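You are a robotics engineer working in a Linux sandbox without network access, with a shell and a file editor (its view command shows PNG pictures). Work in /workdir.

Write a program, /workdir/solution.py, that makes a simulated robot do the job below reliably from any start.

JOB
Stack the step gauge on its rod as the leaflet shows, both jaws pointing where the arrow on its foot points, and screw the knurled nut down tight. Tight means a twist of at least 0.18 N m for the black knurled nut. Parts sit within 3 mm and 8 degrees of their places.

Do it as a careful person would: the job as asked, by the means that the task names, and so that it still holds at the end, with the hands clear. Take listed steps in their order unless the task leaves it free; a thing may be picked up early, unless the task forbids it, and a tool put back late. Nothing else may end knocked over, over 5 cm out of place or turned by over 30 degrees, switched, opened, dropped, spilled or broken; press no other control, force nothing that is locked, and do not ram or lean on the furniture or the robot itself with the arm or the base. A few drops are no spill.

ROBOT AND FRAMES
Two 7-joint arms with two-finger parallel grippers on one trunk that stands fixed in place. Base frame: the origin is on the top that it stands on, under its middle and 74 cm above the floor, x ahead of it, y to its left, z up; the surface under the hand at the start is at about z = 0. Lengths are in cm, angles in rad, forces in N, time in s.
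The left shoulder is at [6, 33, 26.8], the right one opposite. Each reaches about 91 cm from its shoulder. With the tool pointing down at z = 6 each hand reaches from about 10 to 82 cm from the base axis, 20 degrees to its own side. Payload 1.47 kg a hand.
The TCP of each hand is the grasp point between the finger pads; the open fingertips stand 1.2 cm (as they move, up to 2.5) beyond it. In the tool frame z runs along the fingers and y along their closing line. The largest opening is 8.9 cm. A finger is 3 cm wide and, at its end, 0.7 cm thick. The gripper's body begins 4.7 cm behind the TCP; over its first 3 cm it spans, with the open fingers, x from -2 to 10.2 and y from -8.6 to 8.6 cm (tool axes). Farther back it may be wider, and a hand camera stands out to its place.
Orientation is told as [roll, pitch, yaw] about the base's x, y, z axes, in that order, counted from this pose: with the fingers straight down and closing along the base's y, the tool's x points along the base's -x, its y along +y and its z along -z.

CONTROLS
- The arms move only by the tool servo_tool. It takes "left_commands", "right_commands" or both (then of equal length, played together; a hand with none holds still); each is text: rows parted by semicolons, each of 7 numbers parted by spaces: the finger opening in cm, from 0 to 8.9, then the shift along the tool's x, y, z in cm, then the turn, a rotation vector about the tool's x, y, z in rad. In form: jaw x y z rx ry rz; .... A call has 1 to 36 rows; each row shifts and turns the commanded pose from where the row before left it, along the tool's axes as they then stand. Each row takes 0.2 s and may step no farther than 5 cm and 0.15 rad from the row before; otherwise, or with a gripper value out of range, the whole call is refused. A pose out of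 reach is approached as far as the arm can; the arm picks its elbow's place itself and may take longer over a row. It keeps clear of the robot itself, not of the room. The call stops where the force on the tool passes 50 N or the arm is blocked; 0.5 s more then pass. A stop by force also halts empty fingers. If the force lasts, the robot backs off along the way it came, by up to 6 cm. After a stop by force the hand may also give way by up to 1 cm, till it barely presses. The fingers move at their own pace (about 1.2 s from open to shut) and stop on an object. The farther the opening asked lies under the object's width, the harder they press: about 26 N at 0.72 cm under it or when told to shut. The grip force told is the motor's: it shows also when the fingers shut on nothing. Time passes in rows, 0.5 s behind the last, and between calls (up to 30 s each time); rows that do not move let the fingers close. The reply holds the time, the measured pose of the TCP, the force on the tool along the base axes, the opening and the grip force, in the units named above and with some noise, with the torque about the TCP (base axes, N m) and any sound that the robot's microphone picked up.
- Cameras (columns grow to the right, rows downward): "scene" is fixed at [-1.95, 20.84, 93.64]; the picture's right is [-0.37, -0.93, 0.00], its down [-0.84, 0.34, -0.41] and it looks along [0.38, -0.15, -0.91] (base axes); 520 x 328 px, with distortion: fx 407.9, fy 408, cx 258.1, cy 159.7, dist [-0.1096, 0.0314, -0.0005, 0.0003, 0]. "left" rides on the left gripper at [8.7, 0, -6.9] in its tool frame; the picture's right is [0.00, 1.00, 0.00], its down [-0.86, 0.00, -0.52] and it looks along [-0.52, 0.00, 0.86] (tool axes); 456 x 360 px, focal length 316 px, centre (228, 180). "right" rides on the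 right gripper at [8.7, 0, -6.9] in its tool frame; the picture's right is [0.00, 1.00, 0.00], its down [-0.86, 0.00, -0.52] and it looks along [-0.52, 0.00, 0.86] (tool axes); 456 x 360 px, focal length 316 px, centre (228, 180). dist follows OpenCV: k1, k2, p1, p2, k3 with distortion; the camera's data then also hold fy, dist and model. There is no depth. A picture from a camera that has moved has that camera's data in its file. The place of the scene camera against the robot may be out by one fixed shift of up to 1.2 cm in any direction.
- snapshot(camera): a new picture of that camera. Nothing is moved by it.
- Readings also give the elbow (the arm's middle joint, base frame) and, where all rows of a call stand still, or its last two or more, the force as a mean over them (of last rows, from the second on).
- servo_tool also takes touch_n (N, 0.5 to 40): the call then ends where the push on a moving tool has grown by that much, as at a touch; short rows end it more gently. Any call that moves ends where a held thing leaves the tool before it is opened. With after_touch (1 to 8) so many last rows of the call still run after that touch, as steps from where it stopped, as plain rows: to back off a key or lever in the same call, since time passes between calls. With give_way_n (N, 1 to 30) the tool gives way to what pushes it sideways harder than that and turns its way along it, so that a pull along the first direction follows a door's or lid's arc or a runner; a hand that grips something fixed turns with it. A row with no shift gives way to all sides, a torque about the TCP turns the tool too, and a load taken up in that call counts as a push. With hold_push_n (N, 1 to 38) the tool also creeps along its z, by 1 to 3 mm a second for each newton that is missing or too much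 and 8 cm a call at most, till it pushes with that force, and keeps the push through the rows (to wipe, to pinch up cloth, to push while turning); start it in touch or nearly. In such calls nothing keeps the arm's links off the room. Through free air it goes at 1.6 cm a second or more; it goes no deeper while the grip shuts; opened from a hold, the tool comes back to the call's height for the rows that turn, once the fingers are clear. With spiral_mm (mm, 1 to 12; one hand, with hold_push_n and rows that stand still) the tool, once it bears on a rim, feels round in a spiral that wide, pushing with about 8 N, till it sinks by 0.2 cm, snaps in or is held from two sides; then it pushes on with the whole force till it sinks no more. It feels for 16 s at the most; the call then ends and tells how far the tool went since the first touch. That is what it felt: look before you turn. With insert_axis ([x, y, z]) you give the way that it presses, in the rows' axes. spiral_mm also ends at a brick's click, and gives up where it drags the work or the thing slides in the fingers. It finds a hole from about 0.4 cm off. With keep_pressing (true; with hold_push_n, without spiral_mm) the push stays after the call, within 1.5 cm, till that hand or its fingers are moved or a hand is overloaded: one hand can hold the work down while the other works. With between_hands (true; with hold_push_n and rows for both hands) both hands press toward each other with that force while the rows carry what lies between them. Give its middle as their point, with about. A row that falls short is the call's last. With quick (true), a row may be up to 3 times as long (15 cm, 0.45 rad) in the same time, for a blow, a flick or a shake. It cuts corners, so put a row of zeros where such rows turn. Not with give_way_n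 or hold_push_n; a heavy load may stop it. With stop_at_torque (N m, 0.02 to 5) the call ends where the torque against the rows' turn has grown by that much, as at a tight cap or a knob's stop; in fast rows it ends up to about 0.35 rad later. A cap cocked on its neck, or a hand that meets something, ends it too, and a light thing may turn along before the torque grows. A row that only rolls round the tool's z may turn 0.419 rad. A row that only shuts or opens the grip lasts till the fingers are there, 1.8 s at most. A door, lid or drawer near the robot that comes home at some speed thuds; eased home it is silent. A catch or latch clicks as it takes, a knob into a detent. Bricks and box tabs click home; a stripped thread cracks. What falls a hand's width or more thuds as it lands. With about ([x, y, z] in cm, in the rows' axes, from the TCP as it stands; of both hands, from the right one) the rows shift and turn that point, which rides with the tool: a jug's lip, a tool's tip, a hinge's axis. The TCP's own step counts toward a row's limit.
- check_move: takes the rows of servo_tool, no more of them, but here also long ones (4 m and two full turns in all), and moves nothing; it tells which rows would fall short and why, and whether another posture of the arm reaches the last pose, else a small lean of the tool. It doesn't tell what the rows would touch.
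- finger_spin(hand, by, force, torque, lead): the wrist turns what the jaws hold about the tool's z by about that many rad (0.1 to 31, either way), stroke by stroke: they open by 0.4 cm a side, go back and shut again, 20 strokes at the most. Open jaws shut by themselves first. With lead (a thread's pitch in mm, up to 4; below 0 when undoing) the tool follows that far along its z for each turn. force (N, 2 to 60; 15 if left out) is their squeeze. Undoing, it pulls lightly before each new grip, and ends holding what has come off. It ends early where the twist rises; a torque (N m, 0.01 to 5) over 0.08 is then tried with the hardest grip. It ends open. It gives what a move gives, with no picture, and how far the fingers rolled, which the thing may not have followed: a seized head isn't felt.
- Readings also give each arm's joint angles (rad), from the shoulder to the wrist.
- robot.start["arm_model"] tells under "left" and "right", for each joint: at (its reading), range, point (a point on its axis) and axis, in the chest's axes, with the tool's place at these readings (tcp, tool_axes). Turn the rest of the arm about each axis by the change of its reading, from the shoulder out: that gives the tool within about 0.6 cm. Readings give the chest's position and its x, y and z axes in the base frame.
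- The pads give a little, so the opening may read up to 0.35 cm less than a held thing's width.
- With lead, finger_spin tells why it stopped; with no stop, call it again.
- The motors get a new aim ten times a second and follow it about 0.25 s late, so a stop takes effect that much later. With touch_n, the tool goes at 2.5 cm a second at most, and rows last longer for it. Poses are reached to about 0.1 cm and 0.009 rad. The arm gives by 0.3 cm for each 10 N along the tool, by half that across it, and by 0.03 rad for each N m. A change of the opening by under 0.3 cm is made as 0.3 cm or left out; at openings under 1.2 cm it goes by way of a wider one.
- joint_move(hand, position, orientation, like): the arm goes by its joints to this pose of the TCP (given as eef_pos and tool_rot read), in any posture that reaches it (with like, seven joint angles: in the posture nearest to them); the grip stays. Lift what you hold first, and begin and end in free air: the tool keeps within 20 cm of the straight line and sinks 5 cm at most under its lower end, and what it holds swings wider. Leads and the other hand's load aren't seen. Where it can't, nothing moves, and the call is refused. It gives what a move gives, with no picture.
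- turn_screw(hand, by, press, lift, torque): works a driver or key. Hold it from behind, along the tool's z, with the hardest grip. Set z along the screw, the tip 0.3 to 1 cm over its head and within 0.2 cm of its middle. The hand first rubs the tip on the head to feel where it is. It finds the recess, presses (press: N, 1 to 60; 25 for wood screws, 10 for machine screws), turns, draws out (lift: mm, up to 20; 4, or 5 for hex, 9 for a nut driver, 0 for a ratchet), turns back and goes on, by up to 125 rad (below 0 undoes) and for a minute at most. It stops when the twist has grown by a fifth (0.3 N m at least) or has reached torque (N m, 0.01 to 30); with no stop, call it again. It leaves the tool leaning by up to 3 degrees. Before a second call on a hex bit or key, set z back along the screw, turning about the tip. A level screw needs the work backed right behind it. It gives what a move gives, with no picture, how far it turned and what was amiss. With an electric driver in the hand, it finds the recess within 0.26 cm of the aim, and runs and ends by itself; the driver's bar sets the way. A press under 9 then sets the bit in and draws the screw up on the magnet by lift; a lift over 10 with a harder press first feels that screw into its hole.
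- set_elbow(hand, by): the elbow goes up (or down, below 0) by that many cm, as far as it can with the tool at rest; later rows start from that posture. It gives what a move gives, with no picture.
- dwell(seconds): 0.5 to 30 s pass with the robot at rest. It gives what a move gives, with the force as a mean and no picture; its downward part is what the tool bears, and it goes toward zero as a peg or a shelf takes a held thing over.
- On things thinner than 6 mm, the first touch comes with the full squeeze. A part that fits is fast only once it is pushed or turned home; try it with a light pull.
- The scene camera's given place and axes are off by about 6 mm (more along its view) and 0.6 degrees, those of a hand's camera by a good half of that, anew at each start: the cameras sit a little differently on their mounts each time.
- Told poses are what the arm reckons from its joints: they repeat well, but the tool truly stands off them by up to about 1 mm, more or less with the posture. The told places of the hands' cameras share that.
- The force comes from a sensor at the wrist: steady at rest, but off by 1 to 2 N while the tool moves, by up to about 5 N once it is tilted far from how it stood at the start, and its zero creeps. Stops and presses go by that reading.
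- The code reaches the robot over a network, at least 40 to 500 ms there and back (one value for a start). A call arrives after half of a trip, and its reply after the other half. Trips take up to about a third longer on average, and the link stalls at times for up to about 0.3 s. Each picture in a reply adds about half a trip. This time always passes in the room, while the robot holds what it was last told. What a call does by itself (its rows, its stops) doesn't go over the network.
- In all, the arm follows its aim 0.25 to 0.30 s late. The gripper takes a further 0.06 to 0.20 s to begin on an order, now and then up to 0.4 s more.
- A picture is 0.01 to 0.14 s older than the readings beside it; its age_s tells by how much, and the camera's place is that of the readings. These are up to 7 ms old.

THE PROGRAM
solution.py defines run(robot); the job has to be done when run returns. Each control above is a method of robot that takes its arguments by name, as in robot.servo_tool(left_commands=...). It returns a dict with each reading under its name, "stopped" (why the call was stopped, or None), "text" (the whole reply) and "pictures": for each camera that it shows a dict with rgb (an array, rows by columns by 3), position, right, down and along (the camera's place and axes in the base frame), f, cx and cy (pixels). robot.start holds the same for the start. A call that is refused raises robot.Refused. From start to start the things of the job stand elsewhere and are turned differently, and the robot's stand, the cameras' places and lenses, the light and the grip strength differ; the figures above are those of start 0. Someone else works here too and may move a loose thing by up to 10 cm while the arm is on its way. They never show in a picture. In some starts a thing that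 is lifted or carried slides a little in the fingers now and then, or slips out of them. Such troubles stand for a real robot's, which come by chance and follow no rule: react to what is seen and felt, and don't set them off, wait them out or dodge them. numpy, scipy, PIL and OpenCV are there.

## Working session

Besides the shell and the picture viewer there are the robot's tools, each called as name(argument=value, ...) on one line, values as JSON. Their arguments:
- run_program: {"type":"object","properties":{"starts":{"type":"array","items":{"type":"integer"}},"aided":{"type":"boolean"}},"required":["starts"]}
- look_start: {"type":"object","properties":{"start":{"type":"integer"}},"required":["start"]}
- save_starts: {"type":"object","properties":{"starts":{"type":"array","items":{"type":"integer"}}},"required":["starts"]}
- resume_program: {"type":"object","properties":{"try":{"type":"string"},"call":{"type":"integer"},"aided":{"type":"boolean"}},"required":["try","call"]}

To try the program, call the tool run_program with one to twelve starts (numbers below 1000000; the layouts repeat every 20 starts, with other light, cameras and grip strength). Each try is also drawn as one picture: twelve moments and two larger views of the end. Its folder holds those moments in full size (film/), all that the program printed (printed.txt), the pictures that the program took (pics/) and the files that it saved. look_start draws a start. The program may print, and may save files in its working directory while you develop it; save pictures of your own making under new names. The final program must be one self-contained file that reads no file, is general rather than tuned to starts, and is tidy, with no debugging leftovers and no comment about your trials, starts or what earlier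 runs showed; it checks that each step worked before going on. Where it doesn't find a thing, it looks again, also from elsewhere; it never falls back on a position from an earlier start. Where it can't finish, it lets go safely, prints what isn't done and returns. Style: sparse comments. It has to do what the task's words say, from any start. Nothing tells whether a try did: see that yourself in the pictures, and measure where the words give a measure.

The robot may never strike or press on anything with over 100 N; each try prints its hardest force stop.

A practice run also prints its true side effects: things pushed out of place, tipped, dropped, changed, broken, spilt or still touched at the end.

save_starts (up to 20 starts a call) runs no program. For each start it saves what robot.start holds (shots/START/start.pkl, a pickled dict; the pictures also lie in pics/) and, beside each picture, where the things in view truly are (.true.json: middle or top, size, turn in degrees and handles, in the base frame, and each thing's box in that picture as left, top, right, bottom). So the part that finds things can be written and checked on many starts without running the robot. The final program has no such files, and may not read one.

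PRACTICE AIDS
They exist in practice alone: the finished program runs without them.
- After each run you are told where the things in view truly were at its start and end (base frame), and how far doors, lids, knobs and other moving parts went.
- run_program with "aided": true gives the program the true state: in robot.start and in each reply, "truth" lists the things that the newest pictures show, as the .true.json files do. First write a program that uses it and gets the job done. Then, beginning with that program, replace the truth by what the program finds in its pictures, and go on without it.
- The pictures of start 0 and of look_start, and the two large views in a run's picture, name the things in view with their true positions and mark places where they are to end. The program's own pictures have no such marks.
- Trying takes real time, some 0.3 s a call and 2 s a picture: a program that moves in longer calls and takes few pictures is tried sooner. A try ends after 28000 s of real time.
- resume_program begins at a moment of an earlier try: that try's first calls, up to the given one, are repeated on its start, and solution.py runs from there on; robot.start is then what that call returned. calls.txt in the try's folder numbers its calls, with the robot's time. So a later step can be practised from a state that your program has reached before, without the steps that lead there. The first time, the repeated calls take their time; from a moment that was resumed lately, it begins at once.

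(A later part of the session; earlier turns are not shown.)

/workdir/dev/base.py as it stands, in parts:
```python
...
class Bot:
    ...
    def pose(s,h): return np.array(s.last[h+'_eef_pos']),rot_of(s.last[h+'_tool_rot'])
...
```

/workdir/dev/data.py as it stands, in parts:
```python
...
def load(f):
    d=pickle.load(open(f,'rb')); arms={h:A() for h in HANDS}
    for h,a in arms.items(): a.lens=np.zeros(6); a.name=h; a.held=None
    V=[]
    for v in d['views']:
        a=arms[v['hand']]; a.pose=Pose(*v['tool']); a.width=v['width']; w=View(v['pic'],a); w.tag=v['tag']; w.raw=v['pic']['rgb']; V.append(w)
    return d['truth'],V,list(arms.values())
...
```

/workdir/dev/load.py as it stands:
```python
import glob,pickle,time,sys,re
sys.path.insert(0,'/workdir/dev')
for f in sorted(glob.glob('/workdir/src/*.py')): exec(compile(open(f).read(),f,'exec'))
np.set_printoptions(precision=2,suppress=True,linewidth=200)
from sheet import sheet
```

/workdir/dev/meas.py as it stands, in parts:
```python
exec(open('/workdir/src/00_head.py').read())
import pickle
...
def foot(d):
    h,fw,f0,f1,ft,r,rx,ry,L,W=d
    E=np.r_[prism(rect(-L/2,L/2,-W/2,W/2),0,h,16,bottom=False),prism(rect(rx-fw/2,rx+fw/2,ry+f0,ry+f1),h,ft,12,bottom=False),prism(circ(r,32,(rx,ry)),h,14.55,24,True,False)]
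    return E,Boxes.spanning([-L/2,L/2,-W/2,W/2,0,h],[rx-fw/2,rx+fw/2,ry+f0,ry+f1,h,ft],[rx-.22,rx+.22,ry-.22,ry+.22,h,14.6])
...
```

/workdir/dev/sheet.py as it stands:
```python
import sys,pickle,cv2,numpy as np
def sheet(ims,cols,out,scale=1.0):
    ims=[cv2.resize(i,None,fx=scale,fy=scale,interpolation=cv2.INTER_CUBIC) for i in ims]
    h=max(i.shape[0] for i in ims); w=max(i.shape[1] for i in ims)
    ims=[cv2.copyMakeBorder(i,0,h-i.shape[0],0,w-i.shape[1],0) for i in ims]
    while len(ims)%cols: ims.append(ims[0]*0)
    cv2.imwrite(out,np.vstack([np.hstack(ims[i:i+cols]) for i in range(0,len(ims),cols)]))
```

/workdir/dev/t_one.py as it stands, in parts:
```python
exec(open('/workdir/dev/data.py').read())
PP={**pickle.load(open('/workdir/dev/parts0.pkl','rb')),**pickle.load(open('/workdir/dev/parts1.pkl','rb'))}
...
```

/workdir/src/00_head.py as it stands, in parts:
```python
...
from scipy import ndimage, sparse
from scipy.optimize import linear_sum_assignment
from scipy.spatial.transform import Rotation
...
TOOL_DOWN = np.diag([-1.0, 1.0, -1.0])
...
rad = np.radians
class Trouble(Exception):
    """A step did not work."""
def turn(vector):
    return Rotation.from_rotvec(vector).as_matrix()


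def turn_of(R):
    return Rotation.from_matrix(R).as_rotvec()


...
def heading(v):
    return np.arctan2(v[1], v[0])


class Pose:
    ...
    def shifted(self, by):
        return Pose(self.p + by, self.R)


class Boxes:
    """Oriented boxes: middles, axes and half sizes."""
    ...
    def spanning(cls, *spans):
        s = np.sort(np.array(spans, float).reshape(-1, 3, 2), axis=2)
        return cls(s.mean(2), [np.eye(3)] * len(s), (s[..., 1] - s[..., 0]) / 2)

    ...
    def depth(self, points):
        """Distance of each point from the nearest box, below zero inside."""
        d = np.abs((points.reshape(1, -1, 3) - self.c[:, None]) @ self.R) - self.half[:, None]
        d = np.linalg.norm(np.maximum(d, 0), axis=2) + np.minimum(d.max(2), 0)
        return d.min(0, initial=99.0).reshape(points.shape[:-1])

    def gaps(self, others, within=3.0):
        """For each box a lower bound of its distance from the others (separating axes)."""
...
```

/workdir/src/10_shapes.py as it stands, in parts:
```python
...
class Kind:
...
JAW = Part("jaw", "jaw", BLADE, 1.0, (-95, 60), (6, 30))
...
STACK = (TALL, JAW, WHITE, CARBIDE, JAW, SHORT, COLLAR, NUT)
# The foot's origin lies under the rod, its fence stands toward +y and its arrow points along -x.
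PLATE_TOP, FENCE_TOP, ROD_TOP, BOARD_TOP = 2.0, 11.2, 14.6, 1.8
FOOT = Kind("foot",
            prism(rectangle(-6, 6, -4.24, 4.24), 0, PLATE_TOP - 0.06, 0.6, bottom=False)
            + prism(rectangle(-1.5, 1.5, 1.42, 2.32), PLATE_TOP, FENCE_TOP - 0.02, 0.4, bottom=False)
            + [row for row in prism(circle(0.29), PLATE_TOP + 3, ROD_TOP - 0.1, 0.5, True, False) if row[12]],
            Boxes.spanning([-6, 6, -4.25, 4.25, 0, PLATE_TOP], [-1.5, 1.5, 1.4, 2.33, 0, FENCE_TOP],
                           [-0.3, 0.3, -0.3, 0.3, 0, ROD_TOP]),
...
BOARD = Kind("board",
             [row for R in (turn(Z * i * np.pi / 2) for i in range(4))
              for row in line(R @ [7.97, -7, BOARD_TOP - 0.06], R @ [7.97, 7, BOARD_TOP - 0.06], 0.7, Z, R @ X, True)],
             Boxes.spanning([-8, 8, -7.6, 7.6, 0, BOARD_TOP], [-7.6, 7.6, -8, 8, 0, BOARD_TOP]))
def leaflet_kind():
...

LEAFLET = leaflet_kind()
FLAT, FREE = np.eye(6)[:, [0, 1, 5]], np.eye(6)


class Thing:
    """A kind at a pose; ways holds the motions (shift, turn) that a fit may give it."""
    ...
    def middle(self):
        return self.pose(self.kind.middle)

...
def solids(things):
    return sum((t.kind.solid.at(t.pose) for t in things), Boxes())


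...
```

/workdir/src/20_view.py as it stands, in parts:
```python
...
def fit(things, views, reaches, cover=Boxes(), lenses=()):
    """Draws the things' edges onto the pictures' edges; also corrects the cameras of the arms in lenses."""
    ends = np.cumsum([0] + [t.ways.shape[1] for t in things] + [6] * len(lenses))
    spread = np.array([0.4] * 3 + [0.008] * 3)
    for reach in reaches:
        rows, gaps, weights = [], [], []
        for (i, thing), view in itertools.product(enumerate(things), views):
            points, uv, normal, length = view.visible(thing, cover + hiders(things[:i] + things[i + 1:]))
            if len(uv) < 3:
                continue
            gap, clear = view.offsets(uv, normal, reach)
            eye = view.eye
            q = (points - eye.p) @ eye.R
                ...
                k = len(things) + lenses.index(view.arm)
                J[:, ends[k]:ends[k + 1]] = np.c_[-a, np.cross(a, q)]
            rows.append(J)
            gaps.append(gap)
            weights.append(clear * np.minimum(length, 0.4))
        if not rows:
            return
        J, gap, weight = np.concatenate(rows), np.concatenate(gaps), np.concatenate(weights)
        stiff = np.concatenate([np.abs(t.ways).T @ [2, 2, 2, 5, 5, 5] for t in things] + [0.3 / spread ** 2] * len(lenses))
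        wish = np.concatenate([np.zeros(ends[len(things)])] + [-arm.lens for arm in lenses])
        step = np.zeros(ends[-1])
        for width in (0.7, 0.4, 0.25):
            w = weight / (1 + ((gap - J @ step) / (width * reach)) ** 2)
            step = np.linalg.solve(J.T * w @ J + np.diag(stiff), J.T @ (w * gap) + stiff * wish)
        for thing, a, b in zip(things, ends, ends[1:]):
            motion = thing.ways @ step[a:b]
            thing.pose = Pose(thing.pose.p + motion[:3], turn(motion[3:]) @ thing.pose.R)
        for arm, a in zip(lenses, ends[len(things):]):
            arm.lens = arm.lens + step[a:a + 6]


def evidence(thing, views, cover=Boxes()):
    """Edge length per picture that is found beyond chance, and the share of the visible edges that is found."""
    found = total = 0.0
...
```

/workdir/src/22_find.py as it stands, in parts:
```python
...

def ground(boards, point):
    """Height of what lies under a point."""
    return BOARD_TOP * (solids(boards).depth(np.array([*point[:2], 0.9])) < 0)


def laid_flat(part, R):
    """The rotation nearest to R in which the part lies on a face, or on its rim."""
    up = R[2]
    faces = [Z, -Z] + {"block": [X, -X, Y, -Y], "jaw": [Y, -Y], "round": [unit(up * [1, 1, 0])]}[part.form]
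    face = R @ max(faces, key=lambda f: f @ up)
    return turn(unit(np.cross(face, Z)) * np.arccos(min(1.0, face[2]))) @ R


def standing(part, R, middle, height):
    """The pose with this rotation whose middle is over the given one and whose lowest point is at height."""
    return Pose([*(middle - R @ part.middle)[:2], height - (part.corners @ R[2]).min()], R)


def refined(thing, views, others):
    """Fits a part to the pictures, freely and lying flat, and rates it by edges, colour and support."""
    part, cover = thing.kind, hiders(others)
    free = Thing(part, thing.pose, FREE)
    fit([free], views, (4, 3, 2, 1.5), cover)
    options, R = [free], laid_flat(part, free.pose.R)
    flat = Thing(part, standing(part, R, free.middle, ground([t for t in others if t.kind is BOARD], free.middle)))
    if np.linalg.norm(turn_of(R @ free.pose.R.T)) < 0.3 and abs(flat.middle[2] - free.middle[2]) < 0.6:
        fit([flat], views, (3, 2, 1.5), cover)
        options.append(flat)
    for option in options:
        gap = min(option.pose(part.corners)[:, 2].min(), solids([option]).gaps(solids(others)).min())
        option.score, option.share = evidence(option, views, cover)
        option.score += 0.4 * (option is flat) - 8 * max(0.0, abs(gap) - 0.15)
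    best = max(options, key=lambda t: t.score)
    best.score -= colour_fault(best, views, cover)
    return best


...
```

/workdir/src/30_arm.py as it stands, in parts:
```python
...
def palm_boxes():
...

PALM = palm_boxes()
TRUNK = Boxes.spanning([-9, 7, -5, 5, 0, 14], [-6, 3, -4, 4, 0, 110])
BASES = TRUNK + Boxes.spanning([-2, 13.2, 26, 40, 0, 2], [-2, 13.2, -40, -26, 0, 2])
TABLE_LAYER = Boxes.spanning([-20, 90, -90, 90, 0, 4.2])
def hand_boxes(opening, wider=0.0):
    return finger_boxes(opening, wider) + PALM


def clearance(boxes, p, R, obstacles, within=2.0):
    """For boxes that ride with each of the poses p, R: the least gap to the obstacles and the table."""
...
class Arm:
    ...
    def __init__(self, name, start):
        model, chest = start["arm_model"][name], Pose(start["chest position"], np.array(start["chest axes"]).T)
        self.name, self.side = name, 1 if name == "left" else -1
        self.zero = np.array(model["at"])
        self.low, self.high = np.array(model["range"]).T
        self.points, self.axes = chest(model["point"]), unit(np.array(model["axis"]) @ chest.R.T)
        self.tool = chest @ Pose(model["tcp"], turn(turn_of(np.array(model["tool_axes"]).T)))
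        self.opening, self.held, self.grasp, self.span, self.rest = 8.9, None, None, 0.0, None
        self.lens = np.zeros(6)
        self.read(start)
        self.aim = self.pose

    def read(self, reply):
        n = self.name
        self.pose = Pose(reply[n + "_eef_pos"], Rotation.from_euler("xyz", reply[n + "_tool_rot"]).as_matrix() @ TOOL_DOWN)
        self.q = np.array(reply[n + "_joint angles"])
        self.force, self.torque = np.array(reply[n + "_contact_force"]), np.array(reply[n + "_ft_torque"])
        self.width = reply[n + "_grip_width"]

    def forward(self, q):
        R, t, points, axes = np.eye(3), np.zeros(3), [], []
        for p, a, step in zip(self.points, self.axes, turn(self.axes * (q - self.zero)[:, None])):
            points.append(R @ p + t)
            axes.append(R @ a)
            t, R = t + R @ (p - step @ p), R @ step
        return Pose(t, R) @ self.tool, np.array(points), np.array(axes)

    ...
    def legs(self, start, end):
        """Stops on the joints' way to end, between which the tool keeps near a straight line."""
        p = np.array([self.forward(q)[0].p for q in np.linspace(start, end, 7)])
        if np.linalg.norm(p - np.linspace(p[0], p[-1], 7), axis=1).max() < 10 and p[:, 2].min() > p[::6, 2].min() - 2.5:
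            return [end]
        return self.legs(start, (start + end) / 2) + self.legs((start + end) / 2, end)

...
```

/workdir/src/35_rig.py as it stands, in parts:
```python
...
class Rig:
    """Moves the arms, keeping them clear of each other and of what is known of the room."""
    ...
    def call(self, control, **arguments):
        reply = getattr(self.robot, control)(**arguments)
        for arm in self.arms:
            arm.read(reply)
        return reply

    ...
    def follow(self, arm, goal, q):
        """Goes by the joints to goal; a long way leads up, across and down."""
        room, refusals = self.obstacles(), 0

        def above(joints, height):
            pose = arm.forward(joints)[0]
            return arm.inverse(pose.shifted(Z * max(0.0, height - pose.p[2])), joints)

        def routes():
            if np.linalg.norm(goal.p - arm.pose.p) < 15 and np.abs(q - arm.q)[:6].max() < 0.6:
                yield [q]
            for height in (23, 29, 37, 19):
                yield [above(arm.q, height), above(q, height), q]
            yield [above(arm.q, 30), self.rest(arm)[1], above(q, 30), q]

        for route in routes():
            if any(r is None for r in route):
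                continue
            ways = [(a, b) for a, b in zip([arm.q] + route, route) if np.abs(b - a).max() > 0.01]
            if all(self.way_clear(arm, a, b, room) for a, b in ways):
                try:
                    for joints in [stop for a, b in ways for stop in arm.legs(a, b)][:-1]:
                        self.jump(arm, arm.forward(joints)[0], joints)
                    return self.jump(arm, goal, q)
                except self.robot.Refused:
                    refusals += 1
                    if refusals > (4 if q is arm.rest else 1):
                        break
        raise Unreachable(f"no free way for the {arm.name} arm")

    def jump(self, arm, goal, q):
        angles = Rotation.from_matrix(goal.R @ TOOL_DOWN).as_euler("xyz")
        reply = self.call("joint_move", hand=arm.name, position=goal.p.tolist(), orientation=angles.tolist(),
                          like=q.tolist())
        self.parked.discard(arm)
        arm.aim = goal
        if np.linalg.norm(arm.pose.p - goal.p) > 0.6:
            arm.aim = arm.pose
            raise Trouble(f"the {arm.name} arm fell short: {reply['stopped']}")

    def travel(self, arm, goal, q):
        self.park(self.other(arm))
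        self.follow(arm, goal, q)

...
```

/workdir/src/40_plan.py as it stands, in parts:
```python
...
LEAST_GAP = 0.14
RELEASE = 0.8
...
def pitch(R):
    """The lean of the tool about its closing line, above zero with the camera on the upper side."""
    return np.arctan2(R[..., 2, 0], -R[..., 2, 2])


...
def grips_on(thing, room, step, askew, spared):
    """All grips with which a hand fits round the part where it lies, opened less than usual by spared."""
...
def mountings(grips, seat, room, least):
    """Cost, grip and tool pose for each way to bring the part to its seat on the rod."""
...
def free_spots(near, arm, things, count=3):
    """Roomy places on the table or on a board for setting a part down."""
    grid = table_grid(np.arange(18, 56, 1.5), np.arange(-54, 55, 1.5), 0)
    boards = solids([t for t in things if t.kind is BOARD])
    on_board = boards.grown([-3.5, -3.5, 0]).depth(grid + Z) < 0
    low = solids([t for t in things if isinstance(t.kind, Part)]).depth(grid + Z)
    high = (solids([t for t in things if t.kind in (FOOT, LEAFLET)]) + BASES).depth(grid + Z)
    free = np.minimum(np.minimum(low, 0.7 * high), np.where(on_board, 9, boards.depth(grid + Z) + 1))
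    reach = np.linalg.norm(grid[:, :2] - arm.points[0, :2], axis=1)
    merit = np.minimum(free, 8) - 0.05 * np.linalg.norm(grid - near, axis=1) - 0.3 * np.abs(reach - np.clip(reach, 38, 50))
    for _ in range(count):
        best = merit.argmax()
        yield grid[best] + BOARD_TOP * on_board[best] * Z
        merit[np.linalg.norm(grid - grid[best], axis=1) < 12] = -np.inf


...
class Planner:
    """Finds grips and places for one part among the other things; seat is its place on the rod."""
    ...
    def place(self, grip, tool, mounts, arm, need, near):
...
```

```bash
cd /workdir; export OMP_NUM_THREADS=1 OPENBLAS_NUM_THREADS=1; cat > dev/t_truth.py <<'E'
exec(open('/workdir/dev/load.py').read())
import json
class R_: pass
def truth_world(s):
    r=R_(); r.start=pickle.load(open(f'/workdir/shots/{s}/start.pkl','rb')); T=[]
    for f in glob.glob(f'/workdir/shots/{s}/pics/*.true.json'):
        T+=[t for t in json.load(open(f))['things'] if 'size' in t and not any(u['centre']==t['centre'] for u in T)]
    get=lambda n:[t for t in T if n in t['name']]
    P=lambda t:Pose([*t['centre'][:2],0],turn(Z*rad(t['yaw'])))
    th=[Thing(FOOT,P(get('foot')[0])),Thing(LEAFLET,P(get('leaflet')[0])@Pose([0,-9.65,0]))]+[Thing(BOARD,P(t)) for t in get('board')]
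    return r,th,T
E
cat > v/t.py <<'E'
exec(open('/workdir/dev/t_truth.py').read())
for s in (19,17,16):
    r,th,T=truth_world(s); foot=th[0].pose; print(s,foot.p,np.degrees(heading(foot.R[:,0])))
    for idx in (1,4):
        seat=lambda i:foot@Pose([0,0,2.0+sum(p.height for p in STACK[:i])+STACK[i].height/2])
        oth=th+[Thing(STACK[i],seat(i)) for i in range(idx)]
        t=Thing(JAW,Pose([45,-35,.5],turn(Z*.3))); rig=Rig(r,lambda:solids(oth)); pl=Planner(rig,JAW,oth,seat(idx),-1)
        g=grips_on(t,pl.room,.3,False,0); m=sorted(mountings(g,seat(idx),pl.room,LEAST_GAP),key=lambda m:m[0]); print(idx,len(g.p),len(m))
        for c,i,tool in m[:6]:
            print('  %.2f'%c,g.p[i],'%.0f'%np.degrees(pitch(tool.R)),[(a.name,need,pl.place(g[i],tool,True,a,need,None) is not None) for a in rig.arms for need in (5.5,2)])
E
python3 v/t.py
```

```text
19 [35.5 -6.   0. ] 13.999999999999998
1 238 0
4 238 0
17 [34.7  1.3  0. ] 7.0
1 246 4
  2.97 [-3.7 -0.   2.2] -0 [('left', 5.5, True), ('left', 2, True), ('right', 5.5, True), ('right', 2, True)]
  2.97 [-3.7  0.   2.2] -0 [('left', 5.5, True), ('left', 2, True), ('right', 5.5, True), ('right', 2, True)]
  3.82 [-3.4 -0.   2.2] -0 [('left', 5.5, True), ('left', 2, True), ('right', 5.5, True), ('right', 2, True)]
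  3.82 [-3.4  0.   2.2] -0 [('left', 5.5, True), ('left', 2, True), ('right', 5.5, True), ('right', 2, True)]
4 246 6
  2.82 [-3.7 -0.   2.2] -0 [('left', 5.5, True), ('left', 2, True), ('right', 5.5, True), ('right', 2, True)]
  2.82 [-3.7  0.   2.2] -0 [('left', 5.5, True), ('left', 2, True), ('right', 5.5, True), ('right', 2, True)]
  3.67 [-3.4 -0.   2.2] -0 [('left', 5.5, True), ('left', 2, True), ('right', 5.5, True), ('right', 2, True)]
  3.67 [-3.4  0.   2.2] -0 [('left', 5.5, True), ('left', 2, True), ('right', 5.5, True), ('right', 2, True)]
  3.89 [-3.27 -0.    2.43] 10 [('left', 5.5, True), ('left', 2, True), ('right', 5.5, True), ('right', 2, True)]
  3.92 [-3.27  0.    2.43] -10 [('left', 5.5, True), ('left', 2, True), ('right', 5.5, True), ('right', 2, True)]
16 [27.9 -9.2  0. ] 13.000000000000002
1 16 2
  4.20 [-3.7 -0.   2.2] -0 [('left', 5.5, True), ('left', 2, True), ('right', 5.5, True), ('right', 2, True)]
  4.25 [-3.4 -0.   2.2] -0 [('left', 5.5, True), ('left', 2, True), ('right', 5.5, True), ('right', 2, True)]
4 16 3
  4.05 [-3.7 -0.   2.2] -0 [('left', 5.5, True), ('left', 2, True), ('right', 5.5, True), ('right', 2, True)]
  4.10 [-3.4 -0.   2.2] -0 [('left', 5.5, True), ('left', 2, True), ('right', 5.5, True), ('right', 2, True)]
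  4.33 [-3.27 -0.    2.43] 10 [('left', 5.5, True), ('left', 2, True), ('right', 5.5, True), ('right', 2, True)]
```

```bash
cd /workdir; export OMP_NUM_THREADS=1 OPENBLAS_NUM_THREADS=1; cat > v/t.py <<'E'
exec(open('/workdir/dev/t_truth.py').read())
for s in (19,17):
    r,th,T=truth_world(s); foot=th[0].pose; print(s,[(t.kind.name,t.pose.p) for t in th])
    seat=foot@Pose([0,0,5.5]); t=Thing(JAW,Pose([45,-35,.5],turn(Z*.3)))
    g=grips_on(t,solids(th),.3,False,0)
    for i in np.flatnonzero((g.p[:,0]<-3.1)&(g.width<3)&(abs(pitch(g.R))<.1)):
        tool=seat@Pose(g.p[i],g.R[i]); print(g.p[i],g.R[i][:,0],'%.2f'%g.cost[i],[round(clearance(hand_boxes(2.4,RELEASE),tool.p,tool.R,solids([u]))[0],2) for u in th])
E
python3 v/t.py
```

```text
19 [('foot', array([35.5, -6. ,  0. ])), ('leaflet', array([48.42, -0.62,  0.  ])), ('board', array([33.2, 17.4,  0. ])), ('board', array([ 32.9, -24.7,   0. ]))]
[-3.1 -0.   2.2] [-1.  0. -0.] 3.93 [np.float64(-0.0), np.float64(2.0), np.float64(2.0), np.float64(2.0)]
[-3.1 -0.   2.4] [-1.  0. -0.] 4.02 [np.float64(-0.0), np.float64(2.0), np.float64(2.0), np.float64(2.0)]
17 [('foot', array([34.7,  1.3,  0. ])), ('leaflet', array([48.06,  9.64,  0.  ])), ('board', array([ 34.3, -18.3,   0. ])), ('board', array([29.2, 21.6,  0. ]))]
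[-3.7 -0.   2.2] [-1.  0. -0.] 2.67 [np.float64(0.6), np.float64(2.0), np.float64(2.0), np.float64(2.0)]
[-3.4 -0.   2.2] [-1.  0. -0.] 2.62 [np.float64(0.3), np.float64(2.0), np.float64(2.0), np.float64(2.0)]
[-3.1 -0.   2.2] [-1.  0. -0.] 1.84 [np.float64(-0.0), np.float64(2.0), np.float64(2.0), np.float64(2.0)]
[-3.1 -0.   2.4] [-1.  0. -0.] 2.37 [np.float64(-0.0), np.float64(2.0), np.float64(2.0), np.float64(2.0)]
[-3.4  0.   2.2] [ 1.  0. -0.] 2.62 [np.float64(0.3), np.float64(2.0), np.float64(2.0), np.float64(2.0)]
[-3.7  0.   2.2] [ 1.  0. -0.] 2.67 [np.float64(0.6), np.float64(2.0), np.float64(2.0), np.float64(2.0)]
```

```bash
cd /workdir; grep -n -E "^(pick|place)" runs/011_start105/log.txt | tail -3; tail -42 runs/011_start105/log.txt | cut -c1-200 | grep -v snapshot | sed -E "s/\[-?[0-9.]+, -?[0-9.]+, -?[0-9.]+\] F/F/"
```

```text
483:place True lean -0 [26.78  4.78 10.77]
553:pick jaw right lean 0 [-3.7  0.   2.2] 2.4 2.4
566:place True lean -0 [28.22  1.14 11.7 ]
held fit jaw err [-0.18  0.12  0.22] t1.2/0.0 score 10.1 0.84 rot -1.7
place True lean -0 [28.22  1.14 11.7 ]
  #337 468s joint r [30.07, -12.31, 23.02] F [0.5, -0.1, -1.0] T [0.01, 0.07, -0.02] w 2.39 27.8   dq 0.01
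  #338 469s joint r [28.2, 1.15, 22.99] F [0.3, -0.3, -1.1] T [0.02, 0.04, -0.01] w 2.39 27.7   dq 0.01
  #339 470s joint r [28.25, 1.14, 19.83] F [0.2, 0.1, -0.7] T [-0.01, 0.03, -0.01] w 2.39 27.6   dq 0.02
held prior jaw err [-0.15 -0.02 -0.03] t0.1/0.0 score 0.0 0.00
held fit jaw err [-0.02  0.11 -0.03] t0.1/0.0 score 8.0 0.74 rot 0.0
held fit jaw err [-0.12  0.11  0.06] t0.8/0.0 score 8.1 0.74 rot -0.7
foot foot err [ 0.33  0.05 -0.  ] yaw 0.24 t0.0 score 21.6 0.00 (17.096335380365346, 0.6817328494407275)
  #341 472s servo r [28.34, 1.1, 18.3] F [0.2, -0.3, -1.2] T [0.02, 0.03, -0.02] w 2.39 27.5   
held prior jaw err [0.   0.01 0.1 ] t0.2/0.0 score 0.0 0.00
held fit jaw err [-0.06  0.14  0.1 ] t0.2/0.0 score 7.6 0.72 rot 0.0
held fit jaw err [-0.02  0.14  0.06] t0.3/0.0 score 7.8 0.74 rot -0.1
foot foot err [ 0.33  0.04 -0.  ] yaw 0.23 t0.0 score 21.6 0.00 (15.675869025535343, 0.7093999755756074)
  #343 473s servo r [28.35, 1.06, 17.93] F [0.6, -0.1, -0.9] T [0.0, 0.08, -0.01] w 2.39 27.6   
  #344 474s servo r [28.33, 1.05, 17.92] F [0.5, -0.3, -0.9] T [0.03, 0.07, -0.01] w 2.39 26.9   
  #345 475s servo r [28.33, 1.05, 17.47] F [0.2, -0.4, -0.9] T [0.05, 0.02, -0.01] w 2.39 27.9   
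  feel 0.65 [-0.3 -0.1  0. ] [0. 0. 0.] [-0.02  0.04  0.02]
  #346 476s servo r [28.33, 1.02, 17.33] F [0.2, -0.3, -1.0] T [0.03, 0.03, -0.02] w 2.39 27.4   
  feel 0.52 [-0.3  0.  -0.1] [0. 0. 0.] [-0.02  0.01  0.01]
  #347 476s servo r [28.34, 1.04, 17.19] F [0.2, -0.3, -0.7] T [0.03, 0.02, -0.01] w 2.39 27.2   
  feel 0.39 [-0.3  0.   0.2] [0. 0. 0.] [-0.01  0.03 -0.  ]
  #348 477s servo r [28.35, 1.08, 17.15] F [0.4, 0.1, 0.7] T [0.09, 0.07, -0.02] w 2.39 27.7   
  feel 0.27 [-0.1  0.4  1.6] [0. 0. 0.] [-0.    0.07  0.08]
  #349 478s servo r [28.36, 1.07, 17.14] F [0.1, -1.1, 2.6] T [0.15, 0.12, 0.01] w 2.39 28.1   
  feel 0.19 [-0.4 -0.8  3.5] [0. 0. 0.] [0.01 0.06 0.15]
  #350 479s servo r [28.36, 1.07, 17.14] F [0.3, -0.9, 2.6] T [0.14, 0.14, 0.01] w 2.39 28.2   
  feel 0.16 [-0.2 -0.6  3.5] [-0.01 -0.03  0.  ] [0.02 0.09 0.18]
  #351 480s servo r [28.35, 1.01, 17.09] F [0.1, 0.8, 2.8] T [0.16, 0.12, -0.01] w 2.39 27.7   
  feel 0.13 [-0.4  1.1  3.7] [-0.02 -0.06  0.  ] [0.02 0.06 0.16]
  #352 480s servo r [28.36, 1.01, 17.07] F [-0.1, -0.6, 2.8] T [0.14, 0.09, 0.0] w 2.39 27.2   
  feel 0.11 [-0.6 -0.3  3.7] [-0.04 -0.02  0.  ] [0.04 0.02 0.16]
  #353 481s servo r [28.36, 1.01, 17.06] F [0.1, -0.6, 2.9] T [0.15, 0.12, 0.0] w 2.39 27.6   
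  feel 0.08 [-0.4 -0.3  3.8] [-0.06 -0.04  0.  ] [0.07 0.04 0.18]
  #354 482s servo r [28.36, 1.01, 17.06] F [0.1, -0.6, 2.8] T [0.14, 0.11, 0.01] w 2.39 28.3   
  feel 0.06 [-0.4 -0.3  3.7] [-0.06 -0.04  0.  ] [0.07 0.04 0.2 ]
  #355 483s servo r [28.36, 1.01, 17.06] F [0.1, -0.3, 2.7] T [0.12, 0.12, 0.01] w 2.39 27.9   
  feel 0.04 [-0.4  0.   3.6] [-0.06 -0.04  0.  ] [0.07 0.04 0.22]
  #356 484s servo r [28.35, 0.99, 19.8] F [0.1, -0.5, -1.3] T [0.06, 0.01, -0.02] w 2.39 27.5   
END 4 22.275034487
```

```bash
cd /workdir; python3 - <<'E'
import re
def sub(f,a,b,n=1):
    s=open(f).read(); assert s.count(a)>=1,(f,a); open(f,'w').write(s.replace(a,b) if n==0 else s.replace(a,b,n))
f='src/10_shapes.py'
sub(f,"PLATE_TOP, FENCE_TOP, ROD_TOP, BOARD_TOP = 2.0, 11.2, 14.6, 1.8","PLATE_TOP, STACK_BASE, FENCE_TOP, ROD_TOP, BOARD_TOP = 2.0, 2.2, 11.2, 14.6, 1.8")
sub(f,"LEAFLET = leaflet_kind()\n","LEAFLET = leaflet_kind()\nBENCH = Kind(\"bench behind the leaflet\", [], Boxes.spanning([10, 60, -90, 90, 0, 90]))\n")
f='src/20_view.py'
sub(f,"    spread = np.array([0.4] * 3 + [0.008] * 3)\n","    prior = block_diag(*[np.diag(np.abs(t.ways).T @ [2, 2, 2, 5, 5, 5]) for t in things], *[a.lens_weight for a in lenses])\n    moved, normal_matrix = np.zeros(ends[-1]), prior\n")
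sub(f,"""        stiff = np.concatenate([np.abs(t.ways).T @ [2, 2, 2, 5, 5, 5] for t in things] + [0.3 / spread ** 2] * len(lenses))
        wish = np.concatenate([np.zeros(ends[len(things)])] + [-arm.lens for arm in lenses])
""","")
sub(f,"""            step = np.linalg.solve(J.T * w @ J + np.diag(stiff), J.T @ (w * gap) + stiff * wish)
""","""            normal_matrix = J.T * w @ J + prior
            step = np.linalg.solve(normal_matrix, J.T @ (w * gap) - prior @ moved)
""")
sub(f,"""            arm.lens = arm.lens + step[a:a + 6]
""","""            arm.lens = arm.lens + step[a:a + 6]
            moved[a:a + 6] += step[a:a + 6]
    for arm, a in zip(lenses, ends[len(things):]):
        arm.lens_weight = np.linalg.inv(np.linalg.inv(normal_matrix)[a:a + 6, a:a + 6])
""")
sub('src/00_head.py',"from scipy.optimize","from scipy.linalg import block_diag\nfrom scipy.optimize")
sub('src/30_arm.py',"        self.lens = np.zeros(6)\n","        self.lens, self.lens_weight = np.zeros(6), LENS_WEIGHT\n")
sub('src/30_arm.py',"PALM = palm_boxes()\n","PALM = palm_boxes()\nLENS_WEIGHT = np.diag([2.0] * 3 + [4700.0] * 3)\n")
sub('dev/data.py',"a.lens=np.zeros(6);","a.lens=np.zeros(6); a.lens_weight=LENS_WEIGHT;")
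f='src/22_find.py'
s=open(f).read()
a=s.index("def ground("); b=s.index("def laid_flat")
s=s[:a]+'''def ground(things, point):
    """Height of the board or of the foot's plate under a point, else of the table."""
    tops = {BOARD: BOARD_TOP, FOOT: PLATE_TOP}
    return max((tops[t.kind] for t in things if t.kind in tops and solids([t]).depth(np.array([*point[:2], 0.9])) < 0),
               default=0.0)


'''+s[b:]
a=s.index("    options, R = [free]"); b=s.index("    best = max(options, key=lambda t: t.score)\n    best.score -= colour")
s=s[:a]+'''    options, R = [free], laid_flat(part, free.pose.R)
    flat = Thing(part, standing(part, R, free.middle, ground(others, free.middle)))
    slant = np.linalg.norm(turn_of(R @ free.pose.R.T))
    if slant < 0.3 and abs(flat.middle[2] - free.middle[2]) < 0.6:
        fit([flat], views, (3, 2, 1.5), cover)
        options = [flat] if slant < 0.06 else [flat, free]
    for option in options:
        lowest = option.pose(part.corners)[:, 2].min()
        gap = min(lowest, solids([option]).gaps(solids(others)).min())
        option.score, option.share = evidence(option, views, cover)
        option.score += 0.6 * (option is flat) - 8 * max(0.0, abs(gap) - 0.15)
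        option.pose = option.pose.shifted(-lowest * Z * (abs(lowest) < 0.3))
'''+s[b:]
open(f,'w').write(s)
f='src/35_rig.py'
sub(f,"""                    for joints in [stop for a, b in ways for stop in arm.legs(a, b)][:-1]:
                        self.jump(arm, arm.forward(joints)[0], joints)
                    return self.jump(arm, goal, q)
""","""                    for joints in [stop for a, b in ways for stop in arm.legs(a, b)][:-1]:
                        self.jump(arm, arm.forward(joints)[0], joints)
                    return self.jump(arm, goal, q)
""")
s=open(f).read()
a=s.index("    def jump("); b=s.index("    def travel(")
s=s[:a]+'''    def jump(self, arm, goal, q, halvings=2):
        angles = Rotation.from_matrix(goal.R @ TOOL_DOWN).as_euler("xyz")
        try:
            reply = self.call("joint_move", hand=arm.name, position=goal.p.tolist(), orientation=angles.tolist(),
                              like=q.tolist())
        except self.robot.Refused:
            if not halvings:
                raise
            half = (arm.q + q) / 2
            self.jump(arm, arm.forward(half)[0], half, halvings - 1)
            return self.jump(arm, goal, q, halvings - 1)
        self.parked.discard(arm)
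        arm.aim = goal
        if reply["stopped"] or np.linalg.norm(arm.pose.p - goal.p) > 0.6:
            arm.aim = arm.pose
            raise Trouble(f"the {arm.name} arm was stopped on its way: {reply['stopped']}")

'''+s[b:]
open(f,'w').write(s)
f='src/40_plan.py'
sub(f,"t.kind in (FOOT, LEAFLET)]","t.kind in (FOOT, LEAFLET, BENCH)]")
E
sed -n '/^def fit/,/^def evidence/p' src/20_view.py; sed -n '/^def refined/,/^def best_views/p' src/22_find.py
```

```text
def fit(things, views, reaches, cover=Boxes(), lenses=()):
    """Draws the things' edges onto the pictures' edges; also corrects the cameras of the arms in lenses."""
    ends = np.cumsum([0] + [t.ways.shape[1] for t in things] + [6] * len(lenses))
    prior = block_diag(*[np.diag(np.abs(t.ways).T @ [2, 2, 2, 5, 5, 5]) for t in things], *[a.lens_weight for a in lenses])
    moved, normal_matrix = np.zeros(ends[-1]), prior
    for reach in reaches:
        rows, gaps, weights = [], [], []
        for (i, thing), view in itertools.product(enumerate(things), views):
            points, uv, normal, length = view.visible(thing, cover + hiders(things[:i] + things[i + 1:]))
            if len(uv) < 3:
                continue
            gap, clear = view.offsets(uv, normal, reach)
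            eye = view.eye
            q = (points - eye.p) @ eye.R
            a = np.c_[normal, -(normal * q[:, :2]).sum(1) / q[:, 2]] * view.f / q[:, 2:]
            b = a @ eye.R.T
            J = np.zeros((len(uv), ends[-1]))
            J[:, ends[i]:ends[i + 1]] = np.c_[b, np.cross(points - thing.pose.p, b)] @ thing.ways
            if view.arm in lenses:
                k = len(things) + lenses.index(view.arm)
                J[:, ends[k]:ends[k + 1]] = np.c_[-a, np.cross(a, q)]
            rows.append(J)
            gaps.append(gap)
            weights.append(clear * np.minimum(length, 0.4))
        if not rows:
            return
        J, gap, weight = np.concatenate(rows), np.concatenate(gaps), np.concatenate(weights)
        step = np.zeros(ends[-1])
        for width in (0.7, 0.4, 0.25):
            w = weight / (1 + ((gap - J @ step) / (width * reach)) ** 2)
            normal_matrix = J.T * w @ J + prior
            step = np.linalg.solve(normal_matrix, J.T @ (w * gap) - prior @ moved)
        for thing, a, b in zip(things, ends, ends[1:]):
            motion = thing.ways @ step[a:b]
            thing.pose = Pose(thing.pose.p + motion[:3], turn(motion[3:]) @ thing.pose.R)
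        for arm, a in zip(lenses, ends[len(things):]):
            arm.lens = arm.lens + step[a:a + 6]
            moved[a:a + 6] += step[a:a + 6]
    for arm, a in zip(lenses, ends[len(things):]):
        arm.lens_weight = np.linalg.inv(np.linalg.inv(normal_matrix)[a:a + 6, a:a + 6])


def evidence(thing, views, cover=Boxes()):
def refined(thing, views, others):
    """Fits a part to the pictures, freely and lying flat, and rates it by edges, colour and support."""
    part, cover = thing.kind, hiders(others)
    free = Thing(part, thing.pose, FREE)
    fit([free], views, (4, 3, 2, 1.5), cover)
    options, R = [free], laid_flat(part, free.pose.R)
    flat = Thing(part, standing(part, R, free.middle, ground(others, free.middle)))
    slant = np.linalg.norm(turn_of(R @ free.pose.R.T))
    if slant < 0.3 and abs(flat.middle[2] - free.middle[2]) < 0.6:
        fit([flat], views, (3, 2, 1.5), cover)
        options = [flat] if slant < 0.06 else [flat, free]
    for option in options:
        lowest = option.pose(part.corners)[:, 2].min()
        gap = min(lowest, solids([option]).gaps(solids(others)).min())
        option.score, option.share = evidence(option, views, cover)
        option.score += 0.6 * (option is flat) - 8 * max(0.0, abs(gap) - 0.15)
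        option.pose = option.pose.shifted(-lowest * Z * (abs(lowest) < 0.3))
    best = max(options, key=lambda t: t.score)
    best.score -= colour_fault(best, views, cover)
    return best


def best_views(views, spot, others, count=5):
```

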